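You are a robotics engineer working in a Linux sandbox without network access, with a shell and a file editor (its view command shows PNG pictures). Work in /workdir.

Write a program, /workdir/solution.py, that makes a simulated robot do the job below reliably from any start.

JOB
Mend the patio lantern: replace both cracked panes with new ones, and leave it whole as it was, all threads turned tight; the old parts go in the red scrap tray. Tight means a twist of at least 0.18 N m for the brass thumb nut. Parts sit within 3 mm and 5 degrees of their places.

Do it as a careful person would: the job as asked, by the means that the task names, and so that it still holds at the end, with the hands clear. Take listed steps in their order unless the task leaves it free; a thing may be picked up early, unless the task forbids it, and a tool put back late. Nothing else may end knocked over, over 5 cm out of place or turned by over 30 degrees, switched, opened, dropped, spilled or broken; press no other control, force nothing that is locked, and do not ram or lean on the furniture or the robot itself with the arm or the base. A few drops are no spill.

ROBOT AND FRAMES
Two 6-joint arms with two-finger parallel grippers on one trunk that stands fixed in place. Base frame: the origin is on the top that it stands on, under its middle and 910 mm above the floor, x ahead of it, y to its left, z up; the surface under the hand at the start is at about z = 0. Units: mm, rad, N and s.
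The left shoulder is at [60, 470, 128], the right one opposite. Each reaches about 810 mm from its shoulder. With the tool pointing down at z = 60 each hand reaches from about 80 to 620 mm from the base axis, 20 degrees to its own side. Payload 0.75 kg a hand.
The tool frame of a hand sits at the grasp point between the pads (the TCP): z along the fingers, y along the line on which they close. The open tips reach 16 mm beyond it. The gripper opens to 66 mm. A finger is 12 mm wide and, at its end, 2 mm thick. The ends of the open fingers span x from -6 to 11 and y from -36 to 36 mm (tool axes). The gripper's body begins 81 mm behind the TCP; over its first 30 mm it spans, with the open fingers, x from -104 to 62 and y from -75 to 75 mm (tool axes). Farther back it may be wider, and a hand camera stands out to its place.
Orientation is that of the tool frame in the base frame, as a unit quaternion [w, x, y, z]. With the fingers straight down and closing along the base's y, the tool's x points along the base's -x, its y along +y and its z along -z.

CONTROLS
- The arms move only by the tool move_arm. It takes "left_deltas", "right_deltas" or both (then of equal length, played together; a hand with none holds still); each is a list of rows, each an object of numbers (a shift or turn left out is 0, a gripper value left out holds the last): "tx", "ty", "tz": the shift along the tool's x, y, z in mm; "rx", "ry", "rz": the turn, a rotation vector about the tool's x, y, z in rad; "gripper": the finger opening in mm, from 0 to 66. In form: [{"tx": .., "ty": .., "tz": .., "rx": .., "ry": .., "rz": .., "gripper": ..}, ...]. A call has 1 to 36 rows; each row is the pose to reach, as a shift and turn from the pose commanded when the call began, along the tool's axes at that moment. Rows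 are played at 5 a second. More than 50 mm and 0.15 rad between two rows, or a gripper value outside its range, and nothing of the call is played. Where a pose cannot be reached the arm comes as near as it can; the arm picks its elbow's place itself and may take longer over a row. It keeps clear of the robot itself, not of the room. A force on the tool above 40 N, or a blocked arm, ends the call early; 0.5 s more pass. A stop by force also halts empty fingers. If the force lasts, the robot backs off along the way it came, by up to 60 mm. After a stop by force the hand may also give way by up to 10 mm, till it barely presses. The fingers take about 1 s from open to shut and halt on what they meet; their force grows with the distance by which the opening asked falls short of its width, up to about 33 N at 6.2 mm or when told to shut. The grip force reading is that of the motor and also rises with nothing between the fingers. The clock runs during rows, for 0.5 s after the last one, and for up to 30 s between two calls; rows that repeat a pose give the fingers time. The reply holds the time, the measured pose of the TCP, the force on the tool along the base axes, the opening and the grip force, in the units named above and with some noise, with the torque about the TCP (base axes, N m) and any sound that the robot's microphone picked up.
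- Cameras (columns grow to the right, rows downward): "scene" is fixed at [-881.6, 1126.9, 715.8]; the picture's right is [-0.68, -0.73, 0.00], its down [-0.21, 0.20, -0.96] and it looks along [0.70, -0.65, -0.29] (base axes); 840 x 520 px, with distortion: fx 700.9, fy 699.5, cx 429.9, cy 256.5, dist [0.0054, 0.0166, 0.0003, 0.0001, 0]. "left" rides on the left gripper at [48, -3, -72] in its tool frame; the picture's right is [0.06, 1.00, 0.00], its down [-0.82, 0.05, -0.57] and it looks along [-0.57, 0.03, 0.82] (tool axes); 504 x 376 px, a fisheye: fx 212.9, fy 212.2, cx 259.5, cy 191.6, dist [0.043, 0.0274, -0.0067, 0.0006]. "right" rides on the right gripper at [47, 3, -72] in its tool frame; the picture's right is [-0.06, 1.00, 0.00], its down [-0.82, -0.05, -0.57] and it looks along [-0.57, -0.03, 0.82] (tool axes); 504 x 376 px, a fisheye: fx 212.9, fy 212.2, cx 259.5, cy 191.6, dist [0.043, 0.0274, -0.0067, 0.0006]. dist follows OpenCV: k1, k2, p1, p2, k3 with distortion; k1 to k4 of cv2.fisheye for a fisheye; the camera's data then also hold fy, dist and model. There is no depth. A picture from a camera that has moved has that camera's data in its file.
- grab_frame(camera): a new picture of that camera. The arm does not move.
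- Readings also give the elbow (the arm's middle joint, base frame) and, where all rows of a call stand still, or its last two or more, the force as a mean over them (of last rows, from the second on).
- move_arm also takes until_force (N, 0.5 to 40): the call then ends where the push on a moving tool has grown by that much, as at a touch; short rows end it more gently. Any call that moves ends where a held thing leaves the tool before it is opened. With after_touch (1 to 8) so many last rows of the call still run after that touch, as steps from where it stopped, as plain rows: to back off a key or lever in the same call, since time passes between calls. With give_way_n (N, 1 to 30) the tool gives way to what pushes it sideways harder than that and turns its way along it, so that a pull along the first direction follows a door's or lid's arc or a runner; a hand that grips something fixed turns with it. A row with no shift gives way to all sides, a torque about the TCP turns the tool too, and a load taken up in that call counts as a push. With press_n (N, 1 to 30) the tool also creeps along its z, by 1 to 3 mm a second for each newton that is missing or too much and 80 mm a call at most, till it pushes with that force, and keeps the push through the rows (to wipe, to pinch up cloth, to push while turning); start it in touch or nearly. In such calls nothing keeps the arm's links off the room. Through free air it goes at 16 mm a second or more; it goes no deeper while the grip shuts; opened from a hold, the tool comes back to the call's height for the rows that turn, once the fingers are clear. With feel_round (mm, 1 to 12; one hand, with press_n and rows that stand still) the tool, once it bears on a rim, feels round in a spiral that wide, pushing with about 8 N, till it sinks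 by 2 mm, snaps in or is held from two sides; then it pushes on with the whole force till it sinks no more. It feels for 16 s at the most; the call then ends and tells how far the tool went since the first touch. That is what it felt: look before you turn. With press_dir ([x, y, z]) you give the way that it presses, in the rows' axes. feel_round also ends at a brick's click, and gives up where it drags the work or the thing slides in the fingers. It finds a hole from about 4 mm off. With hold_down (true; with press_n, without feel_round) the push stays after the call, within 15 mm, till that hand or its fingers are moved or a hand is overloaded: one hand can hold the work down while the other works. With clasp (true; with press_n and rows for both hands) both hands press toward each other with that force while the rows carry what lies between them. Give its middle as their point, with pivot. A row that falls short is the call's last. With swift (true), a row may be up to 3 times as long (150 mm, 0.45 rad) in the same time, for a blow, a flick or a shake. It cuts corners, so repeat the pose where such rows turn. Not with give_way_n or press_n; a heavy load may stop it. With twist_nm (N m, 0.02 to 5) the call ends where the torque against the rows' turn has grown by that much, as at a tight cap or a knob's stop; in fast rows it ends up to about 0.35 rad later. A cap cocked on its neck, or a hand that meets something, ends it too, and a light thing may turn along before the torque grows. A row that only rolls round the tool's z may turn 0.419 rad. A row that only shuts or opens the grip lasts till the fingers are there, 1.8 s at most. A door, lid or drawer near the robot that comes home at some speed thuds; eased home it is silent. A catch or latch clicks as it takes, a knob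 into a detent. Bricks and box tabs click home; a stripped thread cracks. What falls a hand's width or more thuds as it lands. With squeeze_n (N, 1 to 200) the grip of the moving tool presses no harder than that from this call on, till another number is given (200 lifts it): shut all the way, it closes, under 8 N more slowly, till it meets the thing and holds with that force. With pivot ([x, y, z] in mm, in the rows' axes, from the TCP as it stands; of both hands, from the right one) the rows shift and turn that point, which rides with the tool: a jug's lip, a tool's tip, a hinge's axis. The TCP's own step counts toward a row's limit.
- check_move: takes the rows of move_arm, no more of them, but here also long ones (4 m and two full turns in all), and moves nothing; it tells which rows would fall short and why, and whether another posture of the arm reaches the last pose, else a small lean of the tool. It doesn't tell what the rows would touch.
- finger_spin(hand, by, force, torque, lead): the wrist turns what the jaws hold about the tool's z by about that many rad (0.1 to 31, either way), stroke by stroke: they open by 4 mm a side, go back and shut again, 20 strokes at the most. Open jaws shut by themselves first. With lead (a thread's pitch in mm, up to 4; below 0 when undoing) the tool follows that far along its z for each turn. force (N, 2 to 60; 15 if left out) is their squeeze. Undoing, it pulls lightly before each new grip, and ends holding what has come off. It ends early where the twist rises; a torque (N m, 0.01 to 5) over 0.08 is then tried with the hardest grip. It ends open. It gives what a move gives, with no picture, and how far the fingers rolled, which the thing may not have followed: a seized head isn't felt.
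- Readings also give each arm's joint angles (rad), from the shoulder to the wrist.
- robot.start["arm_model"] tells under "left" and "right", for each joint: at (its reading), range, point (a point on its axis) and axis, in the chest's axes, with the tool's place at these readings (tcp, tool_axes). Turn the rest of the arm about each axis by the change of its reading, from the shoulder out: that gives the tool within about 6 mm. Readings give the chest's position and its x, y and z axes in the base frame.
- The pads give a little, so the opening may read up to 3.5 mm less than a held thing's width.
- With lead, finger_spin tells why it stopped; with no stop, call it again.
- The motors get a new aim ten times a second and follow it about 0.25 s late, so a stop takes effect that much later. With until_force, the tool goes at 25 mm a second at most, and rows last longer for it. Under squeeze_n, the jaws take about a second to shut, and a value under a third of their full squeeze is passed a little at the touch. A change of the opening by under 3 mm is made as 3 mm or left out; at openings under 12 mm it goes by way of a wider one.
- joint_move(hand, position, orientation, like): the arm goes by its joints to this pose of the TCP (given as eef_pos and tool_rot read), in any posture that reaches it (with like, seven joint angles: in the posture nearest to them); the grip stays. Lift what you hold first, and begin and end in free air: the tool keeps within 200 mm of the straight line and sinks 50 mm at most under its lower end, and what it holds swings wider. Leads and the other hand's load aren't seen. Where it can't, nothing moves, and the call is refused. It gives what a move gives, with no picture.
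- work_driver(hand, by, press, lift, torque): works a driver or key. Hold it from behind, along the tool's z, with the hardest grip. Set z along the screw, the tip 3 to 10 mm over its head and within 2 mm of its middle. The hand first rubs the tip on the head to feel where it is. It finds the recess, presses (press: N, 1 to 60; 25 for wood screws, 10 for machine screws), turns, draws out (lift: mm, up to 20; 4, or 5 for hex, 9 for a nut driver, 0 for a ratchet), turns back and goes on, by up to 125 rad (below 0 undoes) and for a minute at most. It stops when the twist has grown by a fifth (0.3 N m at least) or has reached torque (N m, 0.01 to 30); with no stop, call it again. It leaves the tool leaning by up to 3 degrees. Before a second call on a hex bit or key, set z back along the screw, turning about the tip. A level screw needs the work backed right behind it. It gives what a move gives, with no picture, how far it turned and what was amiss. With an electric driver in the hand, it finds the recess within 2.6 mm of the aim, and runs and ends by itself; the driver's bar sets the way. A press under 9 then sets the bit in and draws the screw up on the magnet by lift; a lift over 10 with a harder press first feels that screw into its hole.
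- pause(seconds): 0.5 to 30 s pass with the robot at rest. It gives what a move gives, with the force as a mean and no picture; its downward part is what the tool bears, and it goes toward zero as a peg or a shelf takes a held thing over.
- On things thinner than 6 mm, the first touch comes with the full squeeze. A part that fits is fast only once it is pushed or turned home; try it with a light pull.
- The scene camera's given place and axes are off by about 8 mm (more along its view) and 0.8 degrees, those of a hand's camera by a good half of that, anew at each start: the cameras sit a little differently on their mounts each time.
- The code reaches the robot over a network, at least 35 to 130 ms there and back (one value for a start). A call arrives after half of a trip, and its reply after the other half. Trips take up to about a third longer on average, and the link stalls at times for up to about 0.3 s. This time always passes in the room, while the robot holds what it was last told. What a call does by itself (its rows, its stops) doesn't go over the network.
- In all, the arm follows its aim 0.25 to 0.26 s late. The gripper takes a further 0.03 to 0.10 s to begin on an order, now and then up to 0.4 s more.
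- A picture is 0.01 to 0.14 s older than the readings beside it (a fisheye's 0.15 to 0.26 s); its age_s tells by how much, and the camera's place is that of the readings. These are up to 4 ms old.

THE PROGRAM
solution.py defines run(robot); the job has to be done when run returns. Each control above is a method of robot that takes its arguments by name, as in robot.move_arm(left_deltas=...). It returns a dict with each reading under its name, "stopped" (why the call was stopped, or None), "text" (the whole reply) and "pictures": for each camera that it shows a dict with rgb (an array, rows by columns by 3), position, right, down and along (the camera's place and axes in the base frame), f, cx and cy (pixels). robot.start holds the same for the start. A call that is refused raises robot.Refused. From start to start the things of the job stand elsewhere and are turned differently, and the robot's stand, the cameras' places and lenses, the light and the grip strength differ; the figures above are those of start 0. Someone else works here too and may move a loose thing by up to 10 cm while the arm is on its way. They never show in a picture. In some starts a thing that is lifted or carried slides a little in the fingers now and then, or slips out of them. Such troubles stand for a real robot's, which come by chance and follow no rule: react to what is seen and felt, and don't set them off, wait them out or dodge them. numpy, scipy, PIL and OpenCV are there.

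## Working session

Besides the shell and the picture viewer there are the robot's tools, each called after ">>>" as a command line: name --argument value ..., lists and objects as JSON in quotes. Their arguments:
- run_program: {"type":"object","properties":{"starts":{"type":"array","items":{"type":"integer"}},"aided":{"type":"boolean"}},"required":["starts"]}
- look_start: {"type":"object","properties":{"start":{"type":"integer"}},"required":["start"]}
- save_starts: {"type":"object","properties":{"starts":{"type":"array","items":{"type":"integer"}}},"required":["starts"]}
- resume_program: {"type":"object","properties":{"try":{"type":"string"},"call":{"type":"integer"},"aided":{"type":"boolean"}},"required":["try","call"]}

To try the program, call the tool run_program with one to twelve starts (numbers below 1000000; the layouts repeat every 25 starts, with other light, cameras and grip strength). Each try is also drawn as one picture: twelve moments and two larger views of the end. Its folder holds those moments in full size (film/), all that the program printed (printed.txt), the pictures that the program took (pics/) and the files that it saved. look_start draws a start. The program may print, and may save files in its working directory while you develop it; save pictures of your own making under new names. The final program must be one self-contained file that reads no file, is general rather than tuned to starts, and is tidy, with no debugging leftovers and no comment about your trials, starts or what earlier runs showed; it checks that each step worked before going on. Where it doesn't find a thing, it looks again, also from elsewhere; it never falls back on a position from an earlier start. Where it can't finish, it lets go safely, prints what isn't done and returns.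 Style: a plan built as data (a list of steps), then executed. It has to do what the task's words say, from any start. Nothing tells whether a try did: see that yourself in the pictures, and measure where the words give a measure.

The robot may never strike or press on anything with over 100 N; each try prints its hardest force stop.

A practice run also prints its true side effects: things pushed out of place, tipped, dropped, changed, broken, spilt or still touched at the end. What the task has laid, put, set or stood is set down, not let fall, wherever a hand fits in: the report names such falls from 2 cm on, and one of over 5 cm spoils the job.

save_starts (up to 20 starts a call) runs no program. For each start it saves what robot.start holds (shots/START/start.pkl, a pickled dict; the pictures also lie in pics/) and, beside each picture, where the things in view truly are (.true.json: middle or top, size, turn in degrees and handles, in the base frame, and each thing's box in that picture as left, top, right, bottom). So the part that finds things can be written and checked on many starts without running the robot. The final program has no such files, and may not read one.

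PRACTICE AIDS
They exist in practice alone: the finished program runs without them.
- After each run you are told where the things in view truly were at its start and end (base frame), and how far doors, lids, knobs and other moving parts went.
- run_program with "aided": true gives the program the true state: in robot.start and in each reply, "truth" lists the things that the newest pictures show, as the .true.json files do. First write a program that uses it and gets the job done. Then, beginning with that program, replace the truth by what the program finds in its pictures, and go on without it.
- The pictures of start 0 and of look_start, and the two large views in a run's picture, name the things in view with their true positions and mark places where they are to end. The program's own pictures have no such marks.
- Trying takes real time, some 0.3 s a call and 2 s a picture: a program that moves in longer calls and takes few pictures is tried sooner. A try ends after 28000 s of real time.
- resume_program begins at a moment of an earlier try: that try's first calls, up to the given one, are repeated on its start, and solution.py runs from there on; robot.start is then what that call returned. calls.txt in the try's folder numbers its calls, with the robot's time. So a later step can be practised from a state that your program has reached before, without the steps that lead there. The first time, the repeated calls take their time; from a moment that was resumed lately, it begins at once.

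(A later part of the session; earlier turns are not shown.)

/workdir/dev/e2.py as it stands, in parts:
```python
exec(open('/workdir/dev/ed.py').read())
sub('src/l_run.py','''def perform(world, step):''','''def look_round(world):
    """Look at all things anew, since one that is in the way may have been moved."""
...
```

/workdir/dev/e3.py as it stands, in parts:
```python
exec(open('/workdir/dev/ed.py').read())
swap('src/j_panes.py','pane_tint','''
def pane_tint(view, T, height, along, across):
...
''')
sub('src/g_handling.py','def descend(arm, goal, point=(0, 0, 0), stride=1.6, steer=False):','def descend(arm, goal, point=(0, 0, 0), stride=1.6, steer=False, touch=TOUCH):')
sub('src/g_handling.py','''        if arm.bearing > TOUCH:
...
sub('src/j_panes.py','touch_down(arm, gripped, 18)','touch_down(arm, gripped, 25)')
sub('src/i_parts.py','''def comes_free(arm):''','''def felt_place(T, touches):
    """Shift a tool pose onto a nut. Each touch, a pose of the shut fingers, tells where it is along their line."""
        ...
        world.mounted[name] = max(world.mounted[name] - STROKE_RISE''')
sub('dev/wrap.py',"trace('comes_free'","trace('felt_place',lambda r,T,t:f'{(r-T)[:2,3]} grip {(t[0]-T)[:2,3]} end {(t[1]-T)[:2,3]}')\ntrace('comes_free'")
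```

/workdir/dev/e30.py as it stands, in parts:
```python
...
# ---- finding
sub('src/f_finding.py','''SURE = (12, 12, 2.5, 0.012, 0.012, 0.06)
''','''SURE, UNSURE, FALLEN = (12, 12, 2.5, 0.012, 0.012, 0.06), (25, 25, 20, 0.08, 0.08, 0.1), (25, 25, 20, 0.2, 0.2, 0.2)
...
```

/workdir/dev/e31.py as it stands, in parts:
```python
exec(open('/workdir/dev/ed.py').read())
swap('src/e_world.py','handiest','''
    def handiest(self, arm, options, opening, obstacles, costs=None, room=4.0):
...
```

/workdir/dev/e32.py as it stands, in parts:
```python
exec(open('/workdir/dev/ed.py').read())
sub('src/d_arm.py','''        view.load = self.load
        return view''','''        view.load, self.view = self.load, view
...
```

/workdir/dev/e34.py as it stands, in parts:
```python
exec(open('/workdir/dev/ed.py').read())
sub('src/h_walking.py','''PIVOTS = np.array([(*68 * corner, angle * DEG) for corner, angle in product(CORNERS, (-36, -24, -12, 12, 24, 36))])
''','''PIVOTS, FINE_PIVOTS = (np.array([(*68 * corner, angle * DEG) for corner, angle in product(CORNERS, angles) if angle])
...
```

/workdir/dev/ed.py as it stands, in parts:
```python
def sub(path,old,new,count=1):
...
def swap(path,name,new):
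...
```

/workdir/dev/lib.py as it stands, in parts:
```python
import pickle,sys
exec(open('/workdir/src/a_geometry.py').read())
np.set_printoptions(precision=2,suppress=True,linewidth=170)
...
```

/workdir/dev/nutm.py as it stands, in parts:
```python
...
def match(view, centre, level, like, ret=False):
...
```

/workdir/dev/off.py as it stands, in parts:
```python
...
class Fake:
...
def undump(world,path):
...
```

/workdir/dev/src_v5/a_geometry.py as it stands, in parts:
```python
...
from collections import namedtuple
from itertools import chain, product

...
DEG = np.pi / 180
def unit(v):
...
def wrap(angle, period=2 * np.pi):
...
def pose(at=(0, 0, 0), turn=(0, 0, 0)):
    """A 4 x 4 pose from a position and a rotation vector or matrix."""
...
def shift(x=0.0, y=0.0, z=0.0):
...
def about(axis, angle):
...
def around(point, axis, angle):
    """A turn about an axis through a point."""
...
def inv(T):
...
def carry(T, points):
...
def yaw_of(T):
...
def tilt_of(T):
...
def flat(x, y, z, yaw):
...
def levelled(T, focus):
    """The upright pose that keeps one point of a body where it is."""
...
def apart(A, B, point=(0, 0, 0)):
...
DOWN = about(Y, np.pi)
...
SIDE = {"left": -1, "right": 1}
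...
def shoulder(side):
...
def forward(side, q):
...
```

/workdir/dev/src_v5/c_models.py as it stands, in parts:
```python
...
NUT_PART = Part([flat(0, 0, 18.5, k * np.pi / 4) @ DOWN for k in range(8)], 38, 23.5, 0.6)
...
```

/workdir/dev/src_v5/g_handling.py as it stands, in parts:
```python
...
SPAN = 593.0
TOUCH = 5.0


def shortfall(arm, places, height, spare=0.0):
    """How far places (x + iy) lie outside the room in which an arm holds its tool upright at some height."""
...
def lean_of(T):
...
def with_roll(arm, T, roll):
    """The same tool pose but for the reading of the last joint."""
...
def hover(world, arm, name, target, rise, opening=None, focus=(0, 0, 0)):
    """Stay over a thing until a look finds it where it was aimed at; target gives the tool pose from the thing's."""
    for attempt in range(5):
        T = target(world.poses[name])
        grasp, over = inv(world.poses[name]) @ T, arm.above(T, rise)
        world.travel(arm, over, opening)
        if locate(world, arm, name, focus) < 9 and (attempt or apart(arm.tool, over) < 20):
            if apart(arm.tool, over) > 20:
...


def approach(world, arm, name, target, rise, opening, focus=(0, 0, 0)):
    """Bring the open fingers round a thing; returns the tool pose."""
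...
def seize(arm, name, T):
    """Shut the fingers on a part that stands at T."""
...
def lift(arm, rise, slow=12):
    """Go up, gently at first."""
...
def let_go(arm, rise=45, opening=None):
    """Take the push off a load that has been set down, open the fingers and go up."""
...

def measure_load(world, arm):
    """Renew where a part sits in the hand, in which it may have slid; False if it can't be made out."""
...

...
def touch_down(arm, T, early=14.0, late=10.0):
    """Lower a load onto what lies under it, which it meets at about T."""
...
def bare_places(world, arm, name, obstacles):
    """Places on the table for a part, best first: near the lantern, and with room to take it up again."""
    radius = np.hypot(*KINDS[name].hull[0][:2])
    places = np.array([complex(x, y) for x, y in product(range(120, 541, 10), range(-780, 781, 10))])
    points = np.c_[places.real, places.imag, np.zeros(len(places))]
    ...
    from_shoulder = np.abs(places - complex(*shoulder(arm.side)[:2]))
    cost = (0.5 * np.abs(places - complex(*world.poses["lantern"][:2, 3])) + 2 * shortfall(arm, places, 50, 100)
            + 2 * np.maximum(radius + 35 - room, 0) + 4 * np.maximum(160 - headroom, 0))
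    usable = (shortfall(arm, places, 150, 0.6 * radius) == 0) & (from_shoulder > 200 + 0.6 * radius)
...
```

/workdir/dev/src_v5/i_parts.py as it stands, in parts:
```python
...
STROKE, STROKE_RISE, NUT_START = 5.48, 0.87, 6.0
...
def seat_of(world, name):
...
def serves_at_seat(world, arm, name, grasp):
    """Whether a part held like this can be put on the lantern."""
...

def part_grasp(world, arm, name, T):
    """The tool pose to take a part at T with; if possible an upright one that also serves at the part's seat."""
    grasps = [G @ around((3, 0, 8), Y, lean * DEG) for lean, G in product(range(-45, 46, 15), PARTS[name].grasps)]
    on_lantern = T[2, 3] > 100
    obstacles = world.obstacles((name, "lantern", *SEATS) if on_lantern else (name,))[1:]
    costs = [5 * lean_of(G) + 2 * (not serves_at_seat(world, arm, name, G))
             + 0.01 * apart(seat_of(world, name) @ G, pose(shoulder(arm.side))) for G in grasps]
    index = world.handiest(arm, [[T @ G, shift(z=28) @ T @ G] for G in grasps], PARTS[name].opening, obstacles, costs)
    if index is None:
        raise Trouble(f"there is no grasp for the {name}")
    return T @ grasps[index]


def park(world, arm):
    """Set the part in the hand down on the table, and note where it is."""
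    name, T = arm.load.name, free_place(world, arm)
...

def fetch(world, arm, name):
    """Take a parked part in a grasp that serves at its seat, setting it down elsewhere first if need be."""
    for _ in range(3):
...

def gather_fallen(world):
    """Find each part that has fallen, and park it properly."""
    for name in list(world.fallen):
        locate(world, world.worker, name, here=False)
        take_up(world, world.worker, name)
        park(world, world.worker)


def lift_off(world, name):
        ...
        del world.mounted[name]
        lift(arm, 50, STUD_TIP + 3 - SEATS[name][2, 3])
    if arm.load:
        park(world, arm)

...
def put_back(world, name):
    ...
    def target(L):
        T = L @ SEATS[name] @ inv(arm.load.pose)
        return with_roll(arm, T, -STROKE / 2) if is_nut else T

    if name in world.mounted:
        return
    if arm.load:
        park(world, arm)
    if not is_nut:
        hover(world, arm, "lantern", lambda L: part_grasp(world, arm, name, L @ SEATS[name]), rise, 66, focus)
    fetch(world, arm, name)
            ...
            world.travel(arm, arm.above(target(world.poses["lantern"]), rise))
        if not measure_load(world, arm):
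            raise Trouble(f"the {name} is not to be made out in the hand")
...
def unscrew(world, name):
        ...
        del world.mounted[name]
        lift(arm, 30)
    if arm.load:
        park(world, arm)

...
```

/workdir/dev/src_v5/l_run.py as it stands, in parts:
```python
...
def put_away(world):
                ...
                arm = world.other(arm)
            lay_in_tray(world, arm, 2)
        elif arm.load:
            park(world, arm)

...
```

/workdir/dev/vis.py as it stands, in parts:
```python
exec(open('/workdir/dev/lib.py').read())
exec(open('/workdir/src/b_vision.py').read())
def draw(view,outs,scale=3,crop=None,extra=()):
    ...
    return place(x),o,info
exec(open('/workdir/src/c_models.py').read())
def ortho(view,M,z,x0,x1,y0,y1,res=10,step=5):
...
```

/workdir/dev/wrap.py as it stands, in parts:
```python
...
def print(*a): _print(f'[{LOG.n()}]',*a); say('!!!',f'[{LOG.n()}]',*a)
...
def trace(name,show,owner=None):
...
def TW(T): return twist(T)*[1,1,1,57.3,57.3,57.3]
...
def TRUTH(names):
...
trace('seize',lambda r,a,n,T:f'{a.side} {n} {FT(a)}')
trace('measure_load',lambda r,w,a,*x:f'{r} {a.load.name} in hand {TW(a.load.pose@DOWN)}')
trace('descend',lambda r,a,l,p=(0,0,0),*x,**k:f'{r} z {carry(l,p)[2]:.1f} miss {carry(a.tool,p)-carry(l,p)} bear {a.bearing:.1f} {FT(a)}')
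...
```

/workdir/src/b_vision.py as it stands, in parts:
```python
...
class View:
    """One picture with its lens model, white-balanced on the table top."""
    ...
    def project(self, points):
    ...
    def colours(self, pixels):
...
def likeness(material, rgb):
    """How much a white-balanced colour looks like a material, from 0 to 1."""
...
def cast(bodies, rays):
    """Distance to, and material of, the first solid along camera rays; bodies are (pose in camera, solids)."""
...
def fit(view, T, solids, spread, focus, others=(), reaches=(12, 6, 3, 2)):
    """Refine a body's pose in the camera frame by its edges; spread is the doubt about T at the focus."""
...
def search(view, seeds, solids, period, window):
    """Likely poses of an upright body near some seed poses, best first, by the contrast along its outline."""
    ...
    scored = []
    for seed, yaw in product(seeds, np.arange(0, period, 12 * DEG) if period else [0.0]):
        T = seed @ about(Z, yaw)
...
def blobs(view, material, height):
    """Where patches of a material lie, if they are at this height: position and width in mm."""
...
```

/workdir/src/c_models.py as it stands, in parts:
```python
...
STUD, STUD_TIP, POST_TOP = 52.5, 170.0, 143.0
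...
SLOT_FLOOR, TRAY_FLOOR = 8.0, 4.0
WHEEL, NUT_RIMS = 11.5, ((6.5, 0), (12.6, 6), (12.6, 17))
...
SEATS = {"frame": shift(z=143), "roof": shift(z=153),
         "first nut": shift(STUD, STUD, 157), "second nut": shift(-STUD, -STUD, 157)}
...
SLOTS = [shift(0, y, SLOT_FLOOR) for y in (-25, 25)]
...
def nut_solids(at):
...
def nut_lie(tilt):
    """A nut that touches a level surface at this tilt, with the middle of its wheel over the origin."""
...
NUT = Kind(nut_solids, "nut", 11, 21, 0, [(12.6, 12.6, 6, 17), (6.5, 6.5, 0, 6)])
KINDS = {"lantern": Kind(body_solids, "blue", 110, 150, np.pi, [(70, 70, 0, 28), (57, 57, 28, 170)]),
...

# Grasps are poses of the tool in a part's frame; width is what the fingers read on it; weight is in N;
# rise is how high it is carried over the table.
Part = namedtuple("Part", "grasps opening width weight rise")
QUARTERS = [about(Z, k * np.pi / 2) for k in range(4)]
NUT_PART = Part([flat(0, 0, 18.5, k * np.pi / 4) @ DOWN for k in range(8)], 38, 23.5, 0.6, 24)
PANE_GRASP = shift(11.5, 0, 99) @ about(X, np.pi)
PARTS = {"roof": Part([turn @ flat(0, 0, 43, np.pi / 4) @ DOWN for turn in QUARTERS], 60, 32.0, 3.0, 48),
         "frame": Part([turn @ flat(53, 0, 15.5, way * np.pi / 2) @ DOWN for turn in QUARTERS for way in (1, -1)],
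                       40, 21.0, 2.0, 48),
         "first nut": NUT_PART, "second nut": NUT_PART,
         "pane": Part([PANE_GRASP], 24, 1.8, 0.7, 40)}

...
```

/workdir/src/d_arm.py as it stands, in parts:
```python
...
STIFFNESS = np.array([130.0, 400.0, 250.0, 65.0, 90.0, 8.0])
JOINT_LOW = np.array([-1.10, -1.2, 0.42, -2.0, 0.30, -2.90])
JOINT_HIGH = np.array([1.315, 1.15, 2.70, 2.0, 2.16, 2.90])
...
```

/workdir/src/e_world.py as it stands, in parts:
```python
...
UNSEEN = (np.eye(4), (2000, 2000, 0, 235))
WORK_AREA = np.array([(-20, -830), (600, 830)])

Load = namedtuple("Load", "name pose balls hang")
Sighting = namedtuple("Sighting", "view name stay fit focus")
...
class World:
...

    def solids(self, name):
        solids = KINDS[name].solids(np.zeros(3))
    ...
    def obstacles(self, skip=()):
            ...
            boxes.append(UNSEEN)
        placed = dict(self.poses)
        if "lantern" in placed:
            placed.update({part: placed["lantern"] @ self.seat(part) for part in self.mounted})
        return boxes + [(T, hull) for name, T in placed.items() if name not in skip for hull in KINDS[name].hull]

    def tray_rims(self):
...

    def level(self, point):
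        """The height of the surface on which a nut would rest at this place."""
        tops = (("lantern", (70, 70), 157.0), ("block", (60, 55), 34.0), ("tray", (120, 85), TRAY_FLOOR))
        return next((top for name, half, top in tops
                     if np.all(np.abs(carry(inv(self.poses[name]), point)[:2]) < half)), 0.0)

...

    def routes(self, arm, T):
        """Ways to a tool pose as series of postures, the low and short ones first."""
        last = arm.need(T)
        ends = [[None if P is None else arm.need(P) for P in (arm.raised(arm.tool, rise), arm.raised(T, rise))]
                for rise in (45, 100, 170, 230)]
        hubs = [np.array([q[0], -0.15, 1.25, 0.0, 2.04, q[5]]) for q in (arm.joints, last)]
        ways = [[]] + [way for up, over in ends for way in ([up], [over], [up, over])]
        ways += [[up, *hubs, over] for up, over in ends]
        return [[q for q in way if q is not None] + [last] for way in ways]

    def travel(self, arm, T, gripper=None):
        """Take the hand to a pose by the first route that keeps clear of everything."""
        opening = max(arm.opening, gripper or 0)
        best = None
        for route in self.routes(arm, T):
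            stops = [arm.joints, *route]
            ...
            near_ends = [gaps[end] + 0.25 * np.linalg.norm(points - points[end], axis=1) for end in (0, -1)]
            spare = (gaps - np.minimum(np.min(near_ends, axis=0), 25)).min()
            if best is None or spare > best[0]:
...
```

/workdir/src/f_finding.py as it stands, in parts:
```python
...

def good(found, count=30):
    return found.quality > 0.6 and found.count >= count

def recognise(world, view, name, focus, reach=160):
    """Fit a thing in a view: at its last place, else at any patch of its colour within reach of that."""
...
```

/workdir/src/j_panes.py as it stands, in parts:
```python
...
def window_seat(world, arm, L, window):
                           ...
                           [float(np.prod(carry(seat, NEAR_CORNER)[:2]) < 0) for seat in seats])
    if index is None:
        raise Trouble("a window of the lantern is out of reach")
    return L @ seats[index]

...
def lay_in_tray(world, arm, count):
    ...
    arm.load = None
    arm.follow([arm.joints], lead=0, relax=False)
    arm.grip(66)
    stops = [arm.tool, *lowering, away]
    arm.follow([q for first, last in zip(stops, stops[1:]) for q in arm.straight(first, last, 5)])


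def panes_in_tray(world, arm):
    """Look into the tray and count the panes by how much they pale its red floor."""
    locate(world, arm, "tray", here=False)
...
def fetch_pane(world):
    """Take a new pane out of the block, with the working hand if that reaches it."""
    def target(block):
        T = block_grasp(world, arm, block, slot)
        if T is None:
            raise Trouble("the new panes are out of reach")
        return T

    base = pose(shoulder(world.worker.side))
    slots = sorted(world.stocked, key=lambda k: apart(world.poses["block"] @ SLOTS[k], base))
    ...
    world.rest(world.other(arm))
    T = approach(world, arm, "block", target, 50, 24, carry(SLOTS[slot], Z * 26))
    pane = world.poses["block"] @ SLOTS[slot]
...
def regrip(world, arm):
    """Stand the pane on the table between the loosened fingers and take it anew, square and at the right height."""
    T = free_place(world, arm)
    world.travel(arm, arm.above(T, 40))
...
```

```bash
cd /workdir && cp -r src dev/src_v6 && cat > dev/e1.py <<'EOF'
exec(open('/workdir/dev/ed.py').read())
sub('src/a_geometry.py','from itertools import chain, product','from itertools import chain, islice, product')

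# ---- models
sub('src/c_models.py','''# Grasps are poses of the tool in a part's frame; width is what the fingers read on it; weight is in N;
# rise is how high it is carried over the table.
Part = namedtuple("Part", "grasps opening width weight rise")''','''# Grasps are poses of the tool in a part's frame; width is what the fingers read on it; weight is in N;
# rise is how far it is lifted off the table, and room how far it is kept from other things on its way.
Part = namedtuple("Part", "grasps opening width weight rise room")''')
sub('src/c_models.py','38, 23.5, 0.6, 24)','38, 23.5, 0.6, 24, 15)')
sub('src/c_models.py','60, 32.0, 3.0, 48),','60, 32.0, 3.0, 48, 25),')
sub('src/c_models.py','40, 21.0, 2.0, 48),','40, 21.0, 2.0, 48, 25),')
sub('src/c_models.py','24, 1.8, 0.7, 40)}','24, 1.8, 0.7, 40, 25)}')
sub('src/d_arm.py','JOINT_LOW = np.array([-1.10,','JOINT_LOW = np.array([-1.50,')

# ---- world
swap('src/e_world.py','routes','''
    def routes(self, arm, T):
        """Ways to a tool pose as series of postures, the low and short ones first."""
        def top(route):
            return max(forward(arm.side, q)[2, 3] for q in [arm.joints, *route]) // 20

        last, level = arm.need(T), abs(T[2, 3] - arm.tool[2, 3])
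        ends = [[None if P is None else arm.need(P) for P in (arm.raised(arm.tool, rise), arm.raised(T, rise))]
                for rise in sorted((45, 100, 170, 230, np.clip(level, 20, 260)))]
        hubs = [np.array([q[0], -0.15, 1.25, 0.0, 2.04, q[5]]) for q in (arm.joints, last)]
        ways = [[]] + [way for up, over in ends for way in ([up], [over], [up, over])]
        ways += [[up, *hubs, over] for up, over in ends]
        routes = [[q for q in way if q is not None] + [last] for way in ways]
        return sorted(routes, key=lambda route: (len(route) > 3, top(route)))
''')
sub('src/e_world.py','''        opening = max(arm.opening, gripper or 0)
        best = None''','''        opening, room = max(arm.opening, gripper or 0), PARTS[arm.load.name].room if arm.load else 25
        best = None''')
sub('src/e_world.py','np.minimum(np.min(near_ends, axis=0), 25)','np.minimum(np.min(near_ends, axis=0), room)')
sub('src/e_world.py','''    def level(self, point):''','''    def studs(self):
        return [(self.poses["lantern"] @ shift(way * STUD, way * STUD), (3, 3, 0, STUD_TIP)) for way in (1, -1)]

    def level(self, point):''')
sub('src/e_world.py','''        placed = dict(self.poses)
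        if "lantern" in placed:
            placed.update({part: placed["lantern"] @ self.seat(part) for part in self.mounted})
        return boxes + [(T, hull) for name, T in placed.items() if name not in skip for hull in KINDS[name].hull]
''','''        return boxes + [(T, hull) for name, T in self.placed().items() if name not in skip for hull in KINDS[name].hull]
''')
sub('src/e_world.py','''    def solids(self, name):''','''    def placed(self):
        """The poses of all things that aren't in a hand, the mounted parts included."""
        if "lantern" not in self.poses:
            return self.poses
        return {**self.poses, **{part: self.poses["lantern"] @ self.seat(part) for part in self.mounted}}

    def solids(self, name):''')

# ---- finding
swap('src/f_finding.py','recognise','''
def patches(view, name, level, last, reach):
    """Patches of a thing's colour and size, if it stands at this level, within reach of its last pose."""
    kind = KINDS[name]
    return [at for at, width in blobs(view, kind.colour, level + kind.height)
            if 0.3 < width / kind.width < 2.2 and np.all((WORK_AREA[0] < at[:2]) & (at[:2] < WORK_AREA[1]))
            and (last is None or np.linalg.norm(at[:2] - last[:2, 3]) < reach)]


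def recognise(world, view, name, focus, reach=160):
    """Fit a thing in a view: at its last place, else at any patch of its colour within reach of that."""
    kind, last, solids, others = KINDS[name], world.poses.get(name), world.solids(name), world.others(view, name)
    doubt = FALLEN if name in world.fallen else SURE if world.surveyed else UNSURE
    if last is not None:
        found = fit(view, inv(view.pose) @ last, solids, doubt, focus, others)
        if good(found) and found.quality > 0.72:
            return found
    seeds = [flat(*at[:2], level, 0 if last is None else yaw_of(last))
             for level in ({0, last[2, 3]} if name in world.fallen else {0})
             for at in patches(view, name, level, last, reach)]
    guesses = search(view, seeds[:6] + ([] if last is None else [last]), solids, kind.period, min(0.6 * kind.width, 63))
    if last is not None:
        period = np.pi / 2 if name == "lantern" and world.surveyed else kind.period
        guesses = [flat(*T[:3, 3], yaw_of(last) + wrap(yaw_of(T) - yaw_of(last), period)) for T in guesses]
    fits = [fit(view, inv(view.pose) @ T, solids, doubt, focus, others, (16, 10, 6, 3, 2)) for T in guesses[:6]]
    return max(filter(good, fits), key=lambda found: found.quality, default=None)


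def match_nut(view, at):
    """How well the yellow patch at a point can be covered by a nut, and the nut's pose then.

    How it lies shows from near by only; from afar it is taken to stand upright."""
    def shape(T):
        return cast([(camera @ T, solids)], rays)[1] == "brass"

    camera, eye, solids = inv(view.pose), view.pose[:3, 3], nut_solids(np.zeros(3))
    distance = np.linalg.norm(at - eye)
    steps = np.linspace(-20, 20, 40) * view.focal[0] / distance
    pixels = view.project(carry(camera, at)) + np.array(list(product(steps, steps)))
    seen, rays = likeness("nut", view.colours(pixels)), view.rays(pixels)
    down = rays @ view.pose[:3, :3].T
    ground = eye + down * (at[2] - eye[2]) / np.minimum(down[:, 2:], -0.05)
    middle = np.average(ground, axis=0, weights=seen + 1e-6)
    place, matches = pose(middle - Z * NUT.height), []
    for lie in NUT_LIES:
        T = shift(*(middle - np.average(ground, axis=0, weights=shape(place @ lie) + 1e-6))[:2]) @ place @ lie
        covered = shape(T)
        matches.append((1 - np.abs(covered - seen).sum() / (covered + seen + 1e-6).sum() + 0.01 * (not matches), T))
    score, T = max(matches, key=lambda match: match[0])
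    return score, T if distance < 230 else place


def find_nut(world, view, name, reach):
    """The pose of a loose nut, which may lie on the table, in the tray, on the block or on the roof."""
    eye, last = view.pose[:3, 3], world.poses[name]
    twins = [carry(T, Z * WHEEL) for other, T in world.placed().items() if other != name and KINDS[other] is NUT]
    spots = [at for level in (0.0, *LEDGES) if level < eye[2] - 60 for at in patches(view, name, level, last, reach)
             if world.level(at) == level
             and all(np.linalg.norm(np.cross(twin - eye, unit(at - eye))) > 16 for twin in twins)]
    spots.sort(key=lambda at: np.linalg.norm(at - last[:3, 3]))
    score, T = max((match_nut(view, at) for at in spots[:6]), key=lambda match: match[0], default=(0, None))
    return T if score > 0.8 else None


def find(world, view, name, focus, reach):
    """The pose of a thing as a view shows it, or None."""
    if KINDS[name] is NUT:
        return find_nut(world, view, name, reach)
    found = recognise(world, view, name, focus, reach)
    if found is None or name in world.fallen:
        return found and view.pose @ found.pose
    T = levelled(view.pose @ found.pose, focus)
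    T[2, 3] = world.poses[name][2, 3] if name in PARTS else T[2, 3]
    return T
''')
sub('src/f_finding.py','def good(found, count=30):','def good(found, count=40):')
swap('src/f_finding.py','locate','''
def table_views(world, centre):
    """Views of the whole table, from a point outward."""
    targets = [np.array([x, y, 0.0]) for x, y in product((170, 450), range(-625, 626, 250))]
    for target in sorted(targets, key=lambda target: np.linalg.norm(target - centre)):
        arm = min(world.arms, key=lambda arm: np.linalg.norm(target - shoulder(arm.side)))
        world.rest(world.other(arm))
        yield from islice(overviews(world, arm, target), 2)


def locate(world, arm, name, focus=(0, 0, 0), here=True):
    """Look at a thing and renew its pose; returns how far its focus was from where it was thought to be."""
    last = world.poses[name]

    def views():
        if here:
            yield arm.look()
        yield from overviews(world, arm, last[:3, 3] + Z * KINDS[name].height)
        if name in PARTS:
            yield from table_views(world, last[:3, 3])

    for attempt, view in enumerate(views()):
        T = find(world, view, name, focus, 160 * 1.8 ** max(attempt - 1, 0))
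        if T is not None:
            world.poses[name] = T
            return apart(T, last, focus)
    raise Trouble(f"the {name} is not to be seen")
''')
sub('src/e_world.py','''        tops = (("lantern", (70, 70), 157.0), ("block", (60, 55), 34.0), ("tray", (120, 85), TRAY_FLOOR))
        return next((top for name, half, top in tops
                     if np.all(np.abs(carry(inv(self.poses[name]), point)[:2]) < half)), 0.0)''','''        return next((top for top, name in LEDGES.items()
                     if np.all(np.abs(carry(inv(self.poses[name]), point)[:2]) < KINDS[name].hull[0][:2])), 0.0)''')
sub('src/e_world.py','''WORK_AREA = np.array([(-20, -830), (600, 830)])
''','''WORK_AREA = np.array([(-20, -830), (600, 830)])
LEDGES = {157.0: "lantern", 34.0: "block", TRAY_FLOOR: "tray"}
''')
sub('src/b_vision.py','np.arange(0, period, 12 * DEG) if period else [0.0]','np.arange(0, period, 12 * DEG)')

# ---- handling
sub('src/g_handling.py','''        T = target(world.poses[name])
        grasp, over''','''        T = target(world.poses[name])
        if T is None:
            raise Trouble(f"the {arm.side} hand can't get at the {name}")
        grasp, over''')
swap('src/g_handling.py','measure_load','''
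def measure_load(world, view):
    """Renew where a part sits in the hand, in which it may have slid; False if it can't be made out."""
    arm, load, fits = view.arm, view.load, []
    focus = inv(load.pose)[:3, 3] * (1, 1, 0.5)
    for x, z in product((0, 6, -6, 12, -12), (0, 6)):
        fits.append(fit(view, inv(arm.mount) @ shift(x, 0, z) @ load.pose, world.solids(load.name),
                        (3, 3, 3, 0.04, 0.04, 0.04), focus, reaches=(16, 10, 6, 3, 2)))
        if fits[-1].quality > 0.85:
            break
    found = max(fits, key=lambda found: found.quality)
    if good(found, 14):
        arm.load = as_load(load.name, arm.mount @ found.pose)
    return good(found, 14)
''')
sub('src/g_handling.py','''    cost = (0.5 * np.abs(places - complex(*world.poses["lantern"][:2, 3])) + 2 * shortfall(arm, places, 50, 100)
            + 2 * np.maximum(radius + 35 - room, 0) + 4 * np.maximum(160 - headroom, 0))''','''    cost = (0.5 * np.abs(places - complex(*seat[:2, 3])) + 2 * shortfall(world.worker, places, 50, 100)
            + 2 * np.maximum(radius + 35 - room, 0) + 4 * np.maximum(160 - headroom, 0))''')
sub('src/g_handling.py','''    radius = np.hypot(*KINDS[name].hull[0][:2])
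    places''','''    radius, seat = np.hypot(*KINDS[name].hull[0][:2]), world.poses["lantern"] @ SEATS.get(name, np.eye(4))
    places''')
swap('src/g_handling.py','free_place','''
def setting_down(load):
    """The tool poses that stand a load over the origin and that take it up again.

    A nut that is held askew is laid as near upright as the hand can lean, to be taken anew from the other side."""
    if KINDS[load.name] is not NUT:
        return [inv(load.pose)] + [PANE_GRASP] * (load.name == "pane")
    tools = (nut_lie(tilt * DEG) @ about(Z, spin * DEG) @ inv(load.pose)
             for tilt, spin in product((0, 10, 45, 55, 90, 100, 180), range(0, 360, 45)))
    T = next((T for T in tools if lean_of(T) < LEAN + 2 * DEG and abs(T[2, 1]) < 0.3), inv(load.pose))
    return [T, T @ around(PADS, Y, -2 * np.arcsin(T[2, 0]))]


def free_place(world, arm):
    """A tool pose that sets the load on the table; a nut leaves the best places to roof and frame."""
    name, obstacles, tools = arm.load.name, world.obstacles()[1:], setting_down(arm.load)
    for large in ("roof", "frame"):
        if KINDS[name] is NUT and large in world.mounted:
            spots = bare_places(world, arm, large, obstacles)
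            obstacles += [(pose(spot), (85, 85, 0, 20)) for spot in spots[:1]]
    for spot in bare_places(world, arm, name, obstacles)[::3]:
        options = [[flat(*spot, yaw * DEG) @ T for T in tools] for yaw in range(0, 360, 30)]
        turns = [0.5 * abs(yaw_of(poses[0] @ inv(arm.tool))) for poses in options]
        index = world.handiest(arm, options, PARTS[name].opening, obstacles, turns, room=15)
        if index is not None:
            return options[index][0]
    raise Trouble("there is no free place on the table")
''')
sub('src/g_handling.py','''TOUCH = 5.0
''','''TOUCH = 5.0
LEAN = 40.5 * DEG
PADS = Z * 5.5
''')

# ---- parts
swap('src/i_parts.py','part_grasp','''
def part_grasp(world, arm, name, T):
    """The tool pose to take a part at T with, or None; if possible one that also serves at the part's seat."""
    floor = as_load(name, T).balls[:, 2].min()
    tips = [(x, y * PARTS[name].opening / 2, 14.45) for x, y in product((-3, 9), (-1, 1))]
    tools = [T @ G @ around(PADS, Y, lean * DEG) for lean, G in product(range(-180, 180, 10), PARTS[name].grasps)]
    tools = [shift(z=max(floor + 1 - carry(P, tips)[:, 2].min(), 0)) @ P
             for P in tools if lean_of(P) < LEAN and abs(P[2, 1]) < 0.45]
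    boxes = world.obstacles((name, "tray", "lantern") if floor > 100 else (name, "tray"))
    boxes = [(B, hull) for B, hull in boxes + world.tray_rims() + world.studs() if B[2, 3] + hull[3] > floor + 5]
    costs = [5 * lean_of(G) + 2 * (not serves_at_seat(world, arm, name, G))
             + 0.01 * apart(seat_of(world, name) @ G, pose(shoulder(arm.side))) for G in (inv(T) @ P for P in tools)]
    index = world.handiest(arm, [[P, shift(z=28) @ P] for P in tools], PARTS[name].opening, boxes, costs)
    return None if index is None else tools[index]
''')
swap('src/i_parts.py','park','''
def park(world):
    """Set the parts that the hands hold down on the table, and note where they are."""
    for arm in (arm for arm in world.arms if arm.load and arm.load.name in SEATS):
        name, T = arm.load.name, free_place(world, arm)
        place = T @ arm.load.pose
        world.travel(arm, arm.above(T, PARTS[name].rise))
        measure_load(world, arm.look())
        touch_down(arm, place @ inv(arm.load.pose))
        world.poses[name] = flat(*(arm.tool @ arm.load.pose)[:2, 3], 1.0, yaw_of(place))
        let_go(arm, 62)
        locate(world, arm, name)
    world.rest(world.other(world.worker))
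''')
swap('src/i_parts.py','take_up','''
def take_up(world, name):
    """Take a loose part from where it lies, with the working hand if that gets at it."""
    arm, part = world.worker, PARTS[name]
    world.rest(world.other(arm))
    if part_grasp(world, arm, name, world.poses[name]) is None:
        world.rest(arm)
        arm = world.other(arm)
    approach(world, arm, name, lambda T: part_grasp(world, arm, name, T), 62, part.opening,
             Z * (-20 if KINDS[name] is NUT else 0))
    seize(arm, name, world.poses[name])
    del world.poses[name]
    world.fallen.discard(name)
    lift(arm, part.rise, part.rise / 2)
''')
swap('src/i_parts.py','fetch','''
def fetch(world, name):
    """Get a parked part into the working hand as its seat needs it, setting it down anew until it is held so."""
    arm = world.worker
    for _ in range(6):
        park(world)
        take_up(world, name)
        if arm.load and serves_at_seat(world, arm, name, inv(arm.load.pose)):
            return
    raise Trouble(f"the {name} can't be taken as it has to be held")
''')
swap('src/i_parts.py','gather_fallen','''
def gather_fallen(world):
    """Find each part that has fallen, and park it properly."""
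    for name in list(world.fallen):
        locate(world, world.worker, name, here=False)
        take_up(world, name)
        park(world)
''')
sub('src/i_parts.py','''STUD_TIP + 3 - SEATS[name][2, 3])
    if arm.load:
        park(world, arm)''','''STUD_TIP + 3 - SEATS[name][2, 3])
    park(world)''')
sub('src/i_parts.py','''        lift(arm, 30)
    if arm.load:
        park(world, arm)''','''        lift(arm, 18)
    park(world)''')
sub('src/i_parts.py','''        return with_roll(arm, T, -STROKE / 2) if is_nut else T

    if name in world.mounted:
        return
    if arm.load:
        park(world, arm)
    if not is_nut:
        hover(''','''        return with_roll(arm, T, np.clip(arm.joints[5], -2, 2)) if is_nut else T

    if name in world.mounted:
        return
    if not is_nut:
        park(world)
        hover(''')
sub('src/i_parts.py','''    fetch(world, arm, name)
''','''    fetch(world, name)
''')
sub('src/i_parts.py','''        if not measure_load(world, arm):''','''        if not measure_load(world, arm.view if is_nut else arm.look()):''')
sub('src/l_run.py','''            lay_in_tray(world, arm, 2)
        elif arm.load:
            park(world, arm)''','''            lay_in_tray(world, arm, 2)
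    if any(arm.load for arm in world.arms):
        park(world)''')

# ---- walking, panes
sub('src/h_walking.py','''        if index is None:
            raise Trouble("there is no grasp by which to swing the lantern")
        return L @ CHIMNEY_GRASPS[index]''','''        return None if index is None else L @ CHIMNEY_GRASPS[index]''')
sub('src/j_panes.py','''    def target(block):
        T = block_grasp(world, arm, block, slot)
        if T is None:
            raise Trouble("the new panes are out of reach")
        return T

    base''','''    base''')
sub('src/j_panes.py','''approach(world, arm, "block", target, 50, 24, carry(SLOTS[slot], Z * 26))''','''approach(world, arm, "block", lambda block: block_grasp(world, arm, block, slot), 50, 24,
                 carry(SLOTS[slot], Z * 26))''')
sub('src/j_panes.py','''    arm.follow([arm.joints], lead=0, relax=False)
    arm.grip(12)
    arm.line(pane @ PANE_GRASP, 5)
    arm.settle(pane @ PANE_GRASP)
    seize(arm, "pane", pane)
''','''    try:
        arm.follow([arm.joints], lead=0, relax=False)
        arm.grip(12)
        arm.line(pane @ PANE_GRASP, 5)
        arm.settle(pane @ PANE_GRASP)
    finally:
        seize(arm, "pane", pane)
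''')
sub('dev/wrap.py',"""trace('measure_load',lambda r,w,a,*x:f'{r} {a.load.name} in hand {TW(a.load.pose@DOWN)}')""","""trace('measure_load',lambda r,w,v:f'{r} {v.load.name} in hand {TW(v.arm.load.pose@DOWN)}')
trace('match_nut',lambda r,v,at:f'{v.arm.side} d {np.linalg.norm(at-v.pose[:3,3]):.0f} s {r[0]:.2f} {P(r[1])} mid {carry(r[1],Z*8.5)} '+TRUTH(['nut']))
trace('free_place',lambda r,w,a:f'{a.side} {a.load.name} {P(r@a.load.pose)} lean {lean_of(r)/DEG:.0f}')""")
EOF
python3 dev/e1.py && grep -n "good(" src/*.py && python3 -c "
exec(open('dev/off.py').read())
print('ok')"
```

```text
src/f_finding.py:8:def good(found, count=40):
src/f_finding.py:26:        if good(found) and found.quality > 0.72:
src/g_handling.py:88:    if good(found, 14):
src/g_handling.py:90:    return good(found, 14)
ok
```

```bash
cd /workdir && cat > dev/t62.py <<'EOF'
exec(open('/workdir/dev/off.py').read())
D=[]
for r,vd,c,t,d in pickle.load(open('/workdir/dev/nuts.pkl','rb')):
    v=View.__new__(View); v.__dict__.update(vd); D.append((r,v,c,t,d))
print(len(D))
rows=[]
for r,v,c,t,d in D:
    cand=[(np.linalg.norm(at[:2]-np.array(t['centre'][:2])),at,w) for at,w in blobs(v,'nut',11)]
    cand=[x for x in cand if x[0]<25]
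    if not cand: print('NO BLOB',r,v.call,f'd {d:.0f}',t['tilt'],c); continue
    _,at,w=min(cand,key=lambda x:x[0])
    s,T=match_nut(v,at)
    e=carry(T,Z*8.5)-t['centre']
    bad=abs(tilt_of(T)/DEG-t['tilt'])>10 and d<225
    rows.append((d,s,w,*e,t['tilt']))
    if bad or s<0.84: print(r,v.call,f'd {d:.0f} true {t["tilt"]} got {tilt_of(T)/DEG:.0f} s {s:.2f} w {w:.1f}',e,c,'BAD' if bad else '')
R=np.array(rows)
for lo,hi in ((0,170),(170,230),(230,400),(400,1000)):
    m=(R[:,0]>lo)&(R[:,0]<=hi)
    if m.any(): print(lo,hi,m.sum(),'score',np.percentile(R[m,1],[0,5,50]),'w',np.percentile(R[m,2],[0,50,100]),'err',np.percentile(np.hypot(R[m,3],R[m,4]),[50,95,100]))
EOF
python3 dev/t62.py
```

```text
422
033_start42 202 d 127 true 0 got 45 s 0.88 w 22.3 [-12.57  -0.74   1.68] [257.52  15.26] BAD
033_start42 217 d 145 true 0 got 45 s 0.88 w 25.3 [-12.82  -0.82   1.68] [257.64  17.15] BAD
033_start45 324 d 355 true 0 got 0 s 0.71 w 15.0 [ 6.5  -3.88 -0.5 ] [276.37 234.6 ] 
033_start45 557 d 266 true 0 got 0 s 0.51 w 11.6 [-4.93  4.46 -0.5 ] [188.78 236.64] 
033_start47 187 d 126 true 0 got 45 s 0.87 w 27.1 [-15.09  -4.65   1.68] [245.51  22.79] BAD
NO BLOB 033_start48 280 d 371 0 [287.53 214.69]
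033_start48 290 d 205 true 0 got 45 s 0.33 w 8.5 [-2.28 -1.75  1.68] [228.55 263.09] BAD
035_start51 239 d 126 true 0 got 45 s 0.88 w 22.6 [-9.37  0.81  1.68] [250.61  15.  ] BAD
035_start51 255 d 142 true 0 got 45 s 0.88 w 26.5 [-9.07  0.52  1.68] [251.28  19.83] BAD
035_start52 474 d 426 true 0 got 0 s 0.68 w 14.8 [-1.03  5.53 -0.5 ] [326.24 163.8 ] 
035_start52 600 d 371 true 0 got 0 s 0.75 w 17.8 [ 1.02 -4.11 -0.5 ] [116.28 122.93] 
035_start53 232 d 243 true 0 got 0 s 0.75 w 17.3 [ 3.03 -3.52 -0.5 ] [112.4  166.54] 
035_start53 302 d 396 true 0 got 0 s 0.76 w 20.3 [ 5.37 -6.96 -0.5 ] [284.97 202.05] 
035_start53 302 d 367 true 0 got 0 s 0.83 w 23.0 [ 5.36 -1.29 -0.5 ] [274.51 186.64] 
035_start53 305 d 397 true 0 got 0 s 0.76 w 19.9 [ 7.09 -5.61 -0.5 ] [284.64 201.18] 
035_start53 339 d 397 true 0 got 0 s 0.76 w 20.2 [ 5.8  -6.01 -0.5 ] [284.58 200.25] 
035_start53 339 d 368 true 0 got 0 s 0.82 w 23.0 [ 6.23 -0.22 -0.5 ] [274.38 184.85] 
035_start53 429 d 443 true 0 got 0 s 0.81 w 19.1 [ 7.03 -4.64 -0.5 ] [326.26 168.28] 
035_start53 441 d 383 true 0 got 0 s 0.81 w 25.0 [ 5.77 -6.35 -0.5 ] [438.12 113.36] 
035_start58 581 d 310 true 0 got 0 s 0.83 w 24.0 [-5.76 -5.43 -0.5 ] [ 63.19 188.5 ] 
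035_start59 232 d 244 true 0 got 0 s 0.35 w 9.2 [10.43 -6.76 -0.5 ] [316.74 259.72] 
035_start59 285 d 334 true 0 got 0 s 0.71 w 14.9 [ 8.19 -9.66 -0.5 ] [293.74 234.9 ] 
035_start61 538 d 294 true 0 got 0 s 0.51 w 10.4 [-1.68 16.54 -0.5 ] [134.47 246.18] 
0 170 117 score [0.87 0.88 0.96] w [19.84 23.29 27.14] err [ 5.   11.15 15.79]
170 230 40 score [0.33 0.93 0.95] w [ 8.54 25.3  28.49] err [ 5.16 11.67 14.85]
230 400 233 score [0.35 0.83 0.91] w [ 9.24 24.32 28.23] err [ 5.1  12.1  16.62]
400 1000 31 score [0.68 0.84 0.89] w [14.78 25.05 28.22] err [ 7.15 18.54 19.95]
```

```bash
cd /workdir && ls -d runs/03[1-6]* | head -60; cat > dev/t63.py <<'EOF'
exec(open('/workdir/dev/off.py').read())
import os
class FA(Arm):
    pass
def setq(arm,q):
    T=forward(arm.side,q); s=SIDE[arm.side]
    x,y,z,w=Rotation.from_matrix(T[:3,:3]).as_quat()
    arm.reply=dict(arm.reply); arm.reply[arm.side+'_eef_pos']=T[:3,3].tolist(); arm.reply[arm.side+'_tool_rot']=[w,x,y,z]
    qq=q*[s,1,1,s,1,s]; arm.reply[arm.side+'_joint angles']=np.insert(qq,2,0).tolist()
seen=set()
for d in sorted(glob.glob('/workdir/runs/03[1-5]_start*'),reverse=True):
    st=int(d.split('start')[1])
    if st%25 in seen or not os.path.exists(d+'/step3.pkl'): continue
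    seen.add(st%25)
    w=World(Fake({**pickle.load(open(d+'/step3.pkl','rb'))[1][0]['reply']})); undump(w,d+'/step3.pkl')
    arm=w.worker; out=[]
    for name in ('first nut','second nut','roof','frame'):
        S=seat_of(w,name)
        if KINDS[name] is NUT:
            T=with_roll(arm,S@NUT_PART.grasps[0],-STROKE/2); rise=29
        else:
            T=part_grasp(w,arm,name,S); rise=50
        arm.load=as_load(name,inv(T)@S); del w.mounted[name]
        arm.reply=dict(arm.reply); arm.reply[arm.side+'_opening']=PARTS[name].width
        setq(arm,arm.need(arm.above(T,rise)))
        Q=free_place(w,arm)
        got=[]
        arm.swing=lambda route,g=None: got.append(route)
        w.travel(arm,arm.above(Q,PARTS[name].rise))
        stops=[arm.joints,*got[0]]
        pts=np.array([(forward(arm.side,q+arm.offsets)@arm.load.pose)[:3,3] for a,b in zip(stops,stops[1:]) for q in np.linspace(a,b,10)])
        w.poses[name]=Q@arm.load.pose; arm.load=None
        out.append(f"{name[:3]} ({w.poses[name][0,3]:.0f},{w.poses[name][1,3]:.0f}) way {np.linalg.norm(np.diff(pts,axis=0),axis=1).sum():.0f} top {pts[:,2].max():.0f} roll {abs(stops[-1][5]-stops[0][5]):.1f}")
    print(st,arm.side[0],w.poses['lantern'][:2,3].round(),' | '.join(out))
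EOF
python3 dev/t63.py
```

```text
runs/031_start3
runs/032_start26
runs/032_start31
runs/032_start34
runs/032_start35
runs/032_start36
runs/032_start38
runs/032_start39
runs/032_start41
runs/033_start31
runs/033_start35
runs/033_start42
runs/033_start44
runs/033_start45
runs/033_start46
runs/033_start47
runs/033_start48
runs/033_start49
runs/034_start46
runs/035_start50
runs/035_start51
runs/035_start52
runs/035_start53
runs/035_start54
runs/035_start55
runs/035_start56
runs/035_start57
runs/035_start58
runs/035_start59
runs/035_start60
runs/035_start61
runs/036_start56
61 l [196. 177.] fir (400,300) way 412 top 194 roll 0.8 | sec (410,370) way 494 top 187 roll 1.0 | roo (400,130) way 374 top 217 roll 0.5 | fra (380,550) way 857 top 352 roll 1.5
60 r [203. -59.] fir (300,-520) way 729 top 193 roll 4.7 | sec (370,-520) way 587 top 187 roll 4.7 | roo (380,-370) way 532 top 209 roll 0.6 | fra (400,-170) way 402 top 218 roll 0.2
59 r [283. -62.] fir (430,-180) way 398 top 254 roll 1.2 | sec (280,-670) way 959 top 286 roll 4.2 | roo (370,-320) way 438 top 211 roll 0.2 | fra (380,-540) way 1061 top 443 roll 1.0
58 r [ 201. -149.] fir (390,-300) way 447 top 187 roll 5.5 | sec (400,-370) way 442 top 188 roll 0.1 | roo (410,-140) way 372 top 212 roll 0.5 | fra (280,-680) way 792 top 218 roll 1.9
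57 l [205. 125.] fir (280,680) way 931 top 194 roll 2.1 | sec (350,680) way 597 top 186 roll 1.8 | roo (400,210) way 470 top 303 roll 0.6 | fra (380,540) way 892 top 355 roll 0.9
56 r [210. -97.] fir (300,-610) way 551 top 187 roll 4.6 | sec (370,-610) way 850 top 195 roll 4.7 | roo (390,-240) way 390 top 204 roll 0.6 | fra (360,-470) way 601 top 218 roll 1.2
55 r [271. -34.] fir (430,-210) way 332 top 187 roll 2.0 | sec (420,-270) way 607 top 286 roll 5.2 | roo (320,-410) way 519 top 207 roll 0.7 | fra (300,-610) way 836 top 218 roll 1.5
54 r [ 350. -151.] fir (230,-730) way 974 top 287 roll 4.1 | sec (380,-740) way 970 top 350 roll 4.7 | roo (380,-390) way 404 top 209 roll 0.2 | fra (350,-590) way 625 top 200 roll 1.0
53 l [300. 123.] fir (380,500) way 400 top 186 roll 1.9 | sec (200,740) way 1037 top 202 roll 2.0 | roo (350,650) way 1087 top 433 roll 1.4 | fra (420,260) way 359 top 218 roll 1.0
52 r [243. -75.] fir (420,-260) way 510 top 254 roll 5.2 | sec (430,-190) way 468 top 254 roll 0.2 | roo (380,-440) way 570 top 210 roll 1.0 | fra (290,-640) way 830 top 218 roll 1.8
51 r [225. -53.] fir (420,-120) way 435 top 254 roll 0.2 | sec (410,-190) way 507 top 287 roll 1.0 | roo (370,-340) way 491 top 210 roll 0.8 | fra (310,-540) way 704 top 200 roll 1.6
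50 l [254.  42.] fir (420,190) way 320 top 187 roll 0.4 | sec (420,260) way 600 top 286 roll 0.9 | roo (360,450) way 562 top 203 roll 0.7 | fra (290,650) way 1128 top 370 roll 1.6
49 r [223. -91.] fir (300,-610) way 868 top 205 roll 4.2 | sec (370,-610) way 553 top 186 roll 4.4 | roo (390,-460) way 586 top 206 roll 0.9 | fra (410,-170) way 379 top 218 roll 0.3
48 r [237. -67.] fir (420,-150) way 416 top 254 roll 0.1 | sec (290,-650) way 828 top 189 roll 4.0 | roo (380,-300) way 436 top 206 roll 0.5 | fra (320,-500) way 632 top 204 roll 0.7
47 r [ 241. -106.] fir (300,-590) way 911 top 288 roll 4.5 | sec (370,-590) way 500 top 188 roll 4.8 | roo (400,-240) way 368 top 205 roll 0.1 | fra (370,-460) way 574 top 218 roll 0.8
46 l [273.  72.] fir (340,590) way 609 top 187 roll 1.4 | sec (300,560) way 809 top 287 roll 1.7 | roo (390,440) way 565 top 210 roll 0.6 | fra (430,200) way 387 top 218 roll 1.8
45 r [ 225. -103.] fir (420,-170) way 500 top 254 roll 0.1 | sec (300,-680) way 613 top 187 roll 4.5 | roo (380,-330) way 439 top 205 roll 0.8 | fra (310,-520) way 621 top 201 roll 1.1
44 r [213. -62.] fir (300,-560) way 847 top 217 roll 4.3 | sec (370,-560) way 536 top 187 roll 4.4 | roo (380,-410) way 565 top 209 roll 0.9 | fra (400,-170) way 391 top 218 roll 0.2
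42 r [213. -61.] fir (300,-610) way 895 top 213 roll 4.3 | sec (370,-610) way 697 top 187 roll 4.3 | roo (380,-460) way 622 top 210 roll 1.0 | fra (410,-160) way 396 top 218 roll 0.3
41 r [193. -59.] fir (300,-560) way 849 top 215 roll 4.6 | sec (370,-560) way 586 top 186 roll 4.7 | roo (390,-200) way 402 top 203 roll 0.6 | fra (330,-420) way 558 top 197 roll 1.2
39 l [225.  67.] fir (300,560) way 515 top 187 roll 1.4 | sec (370,560) way 773 top 187 roll 1.4 | roo (380,410) way 555 top 210 roll 0.9 | fra (410,160) way 389 top 218 roll 1.5
38 r [216. -56.] fir (420,-130) way 419 top 187 roll 1.3 | sec (160,-760) way 847 top 187 roll 3.6 | roo (320,-430) way 526 top 204 roll 0.8 | fra (380,-630) way 1026 top 356 roll 1.4
```

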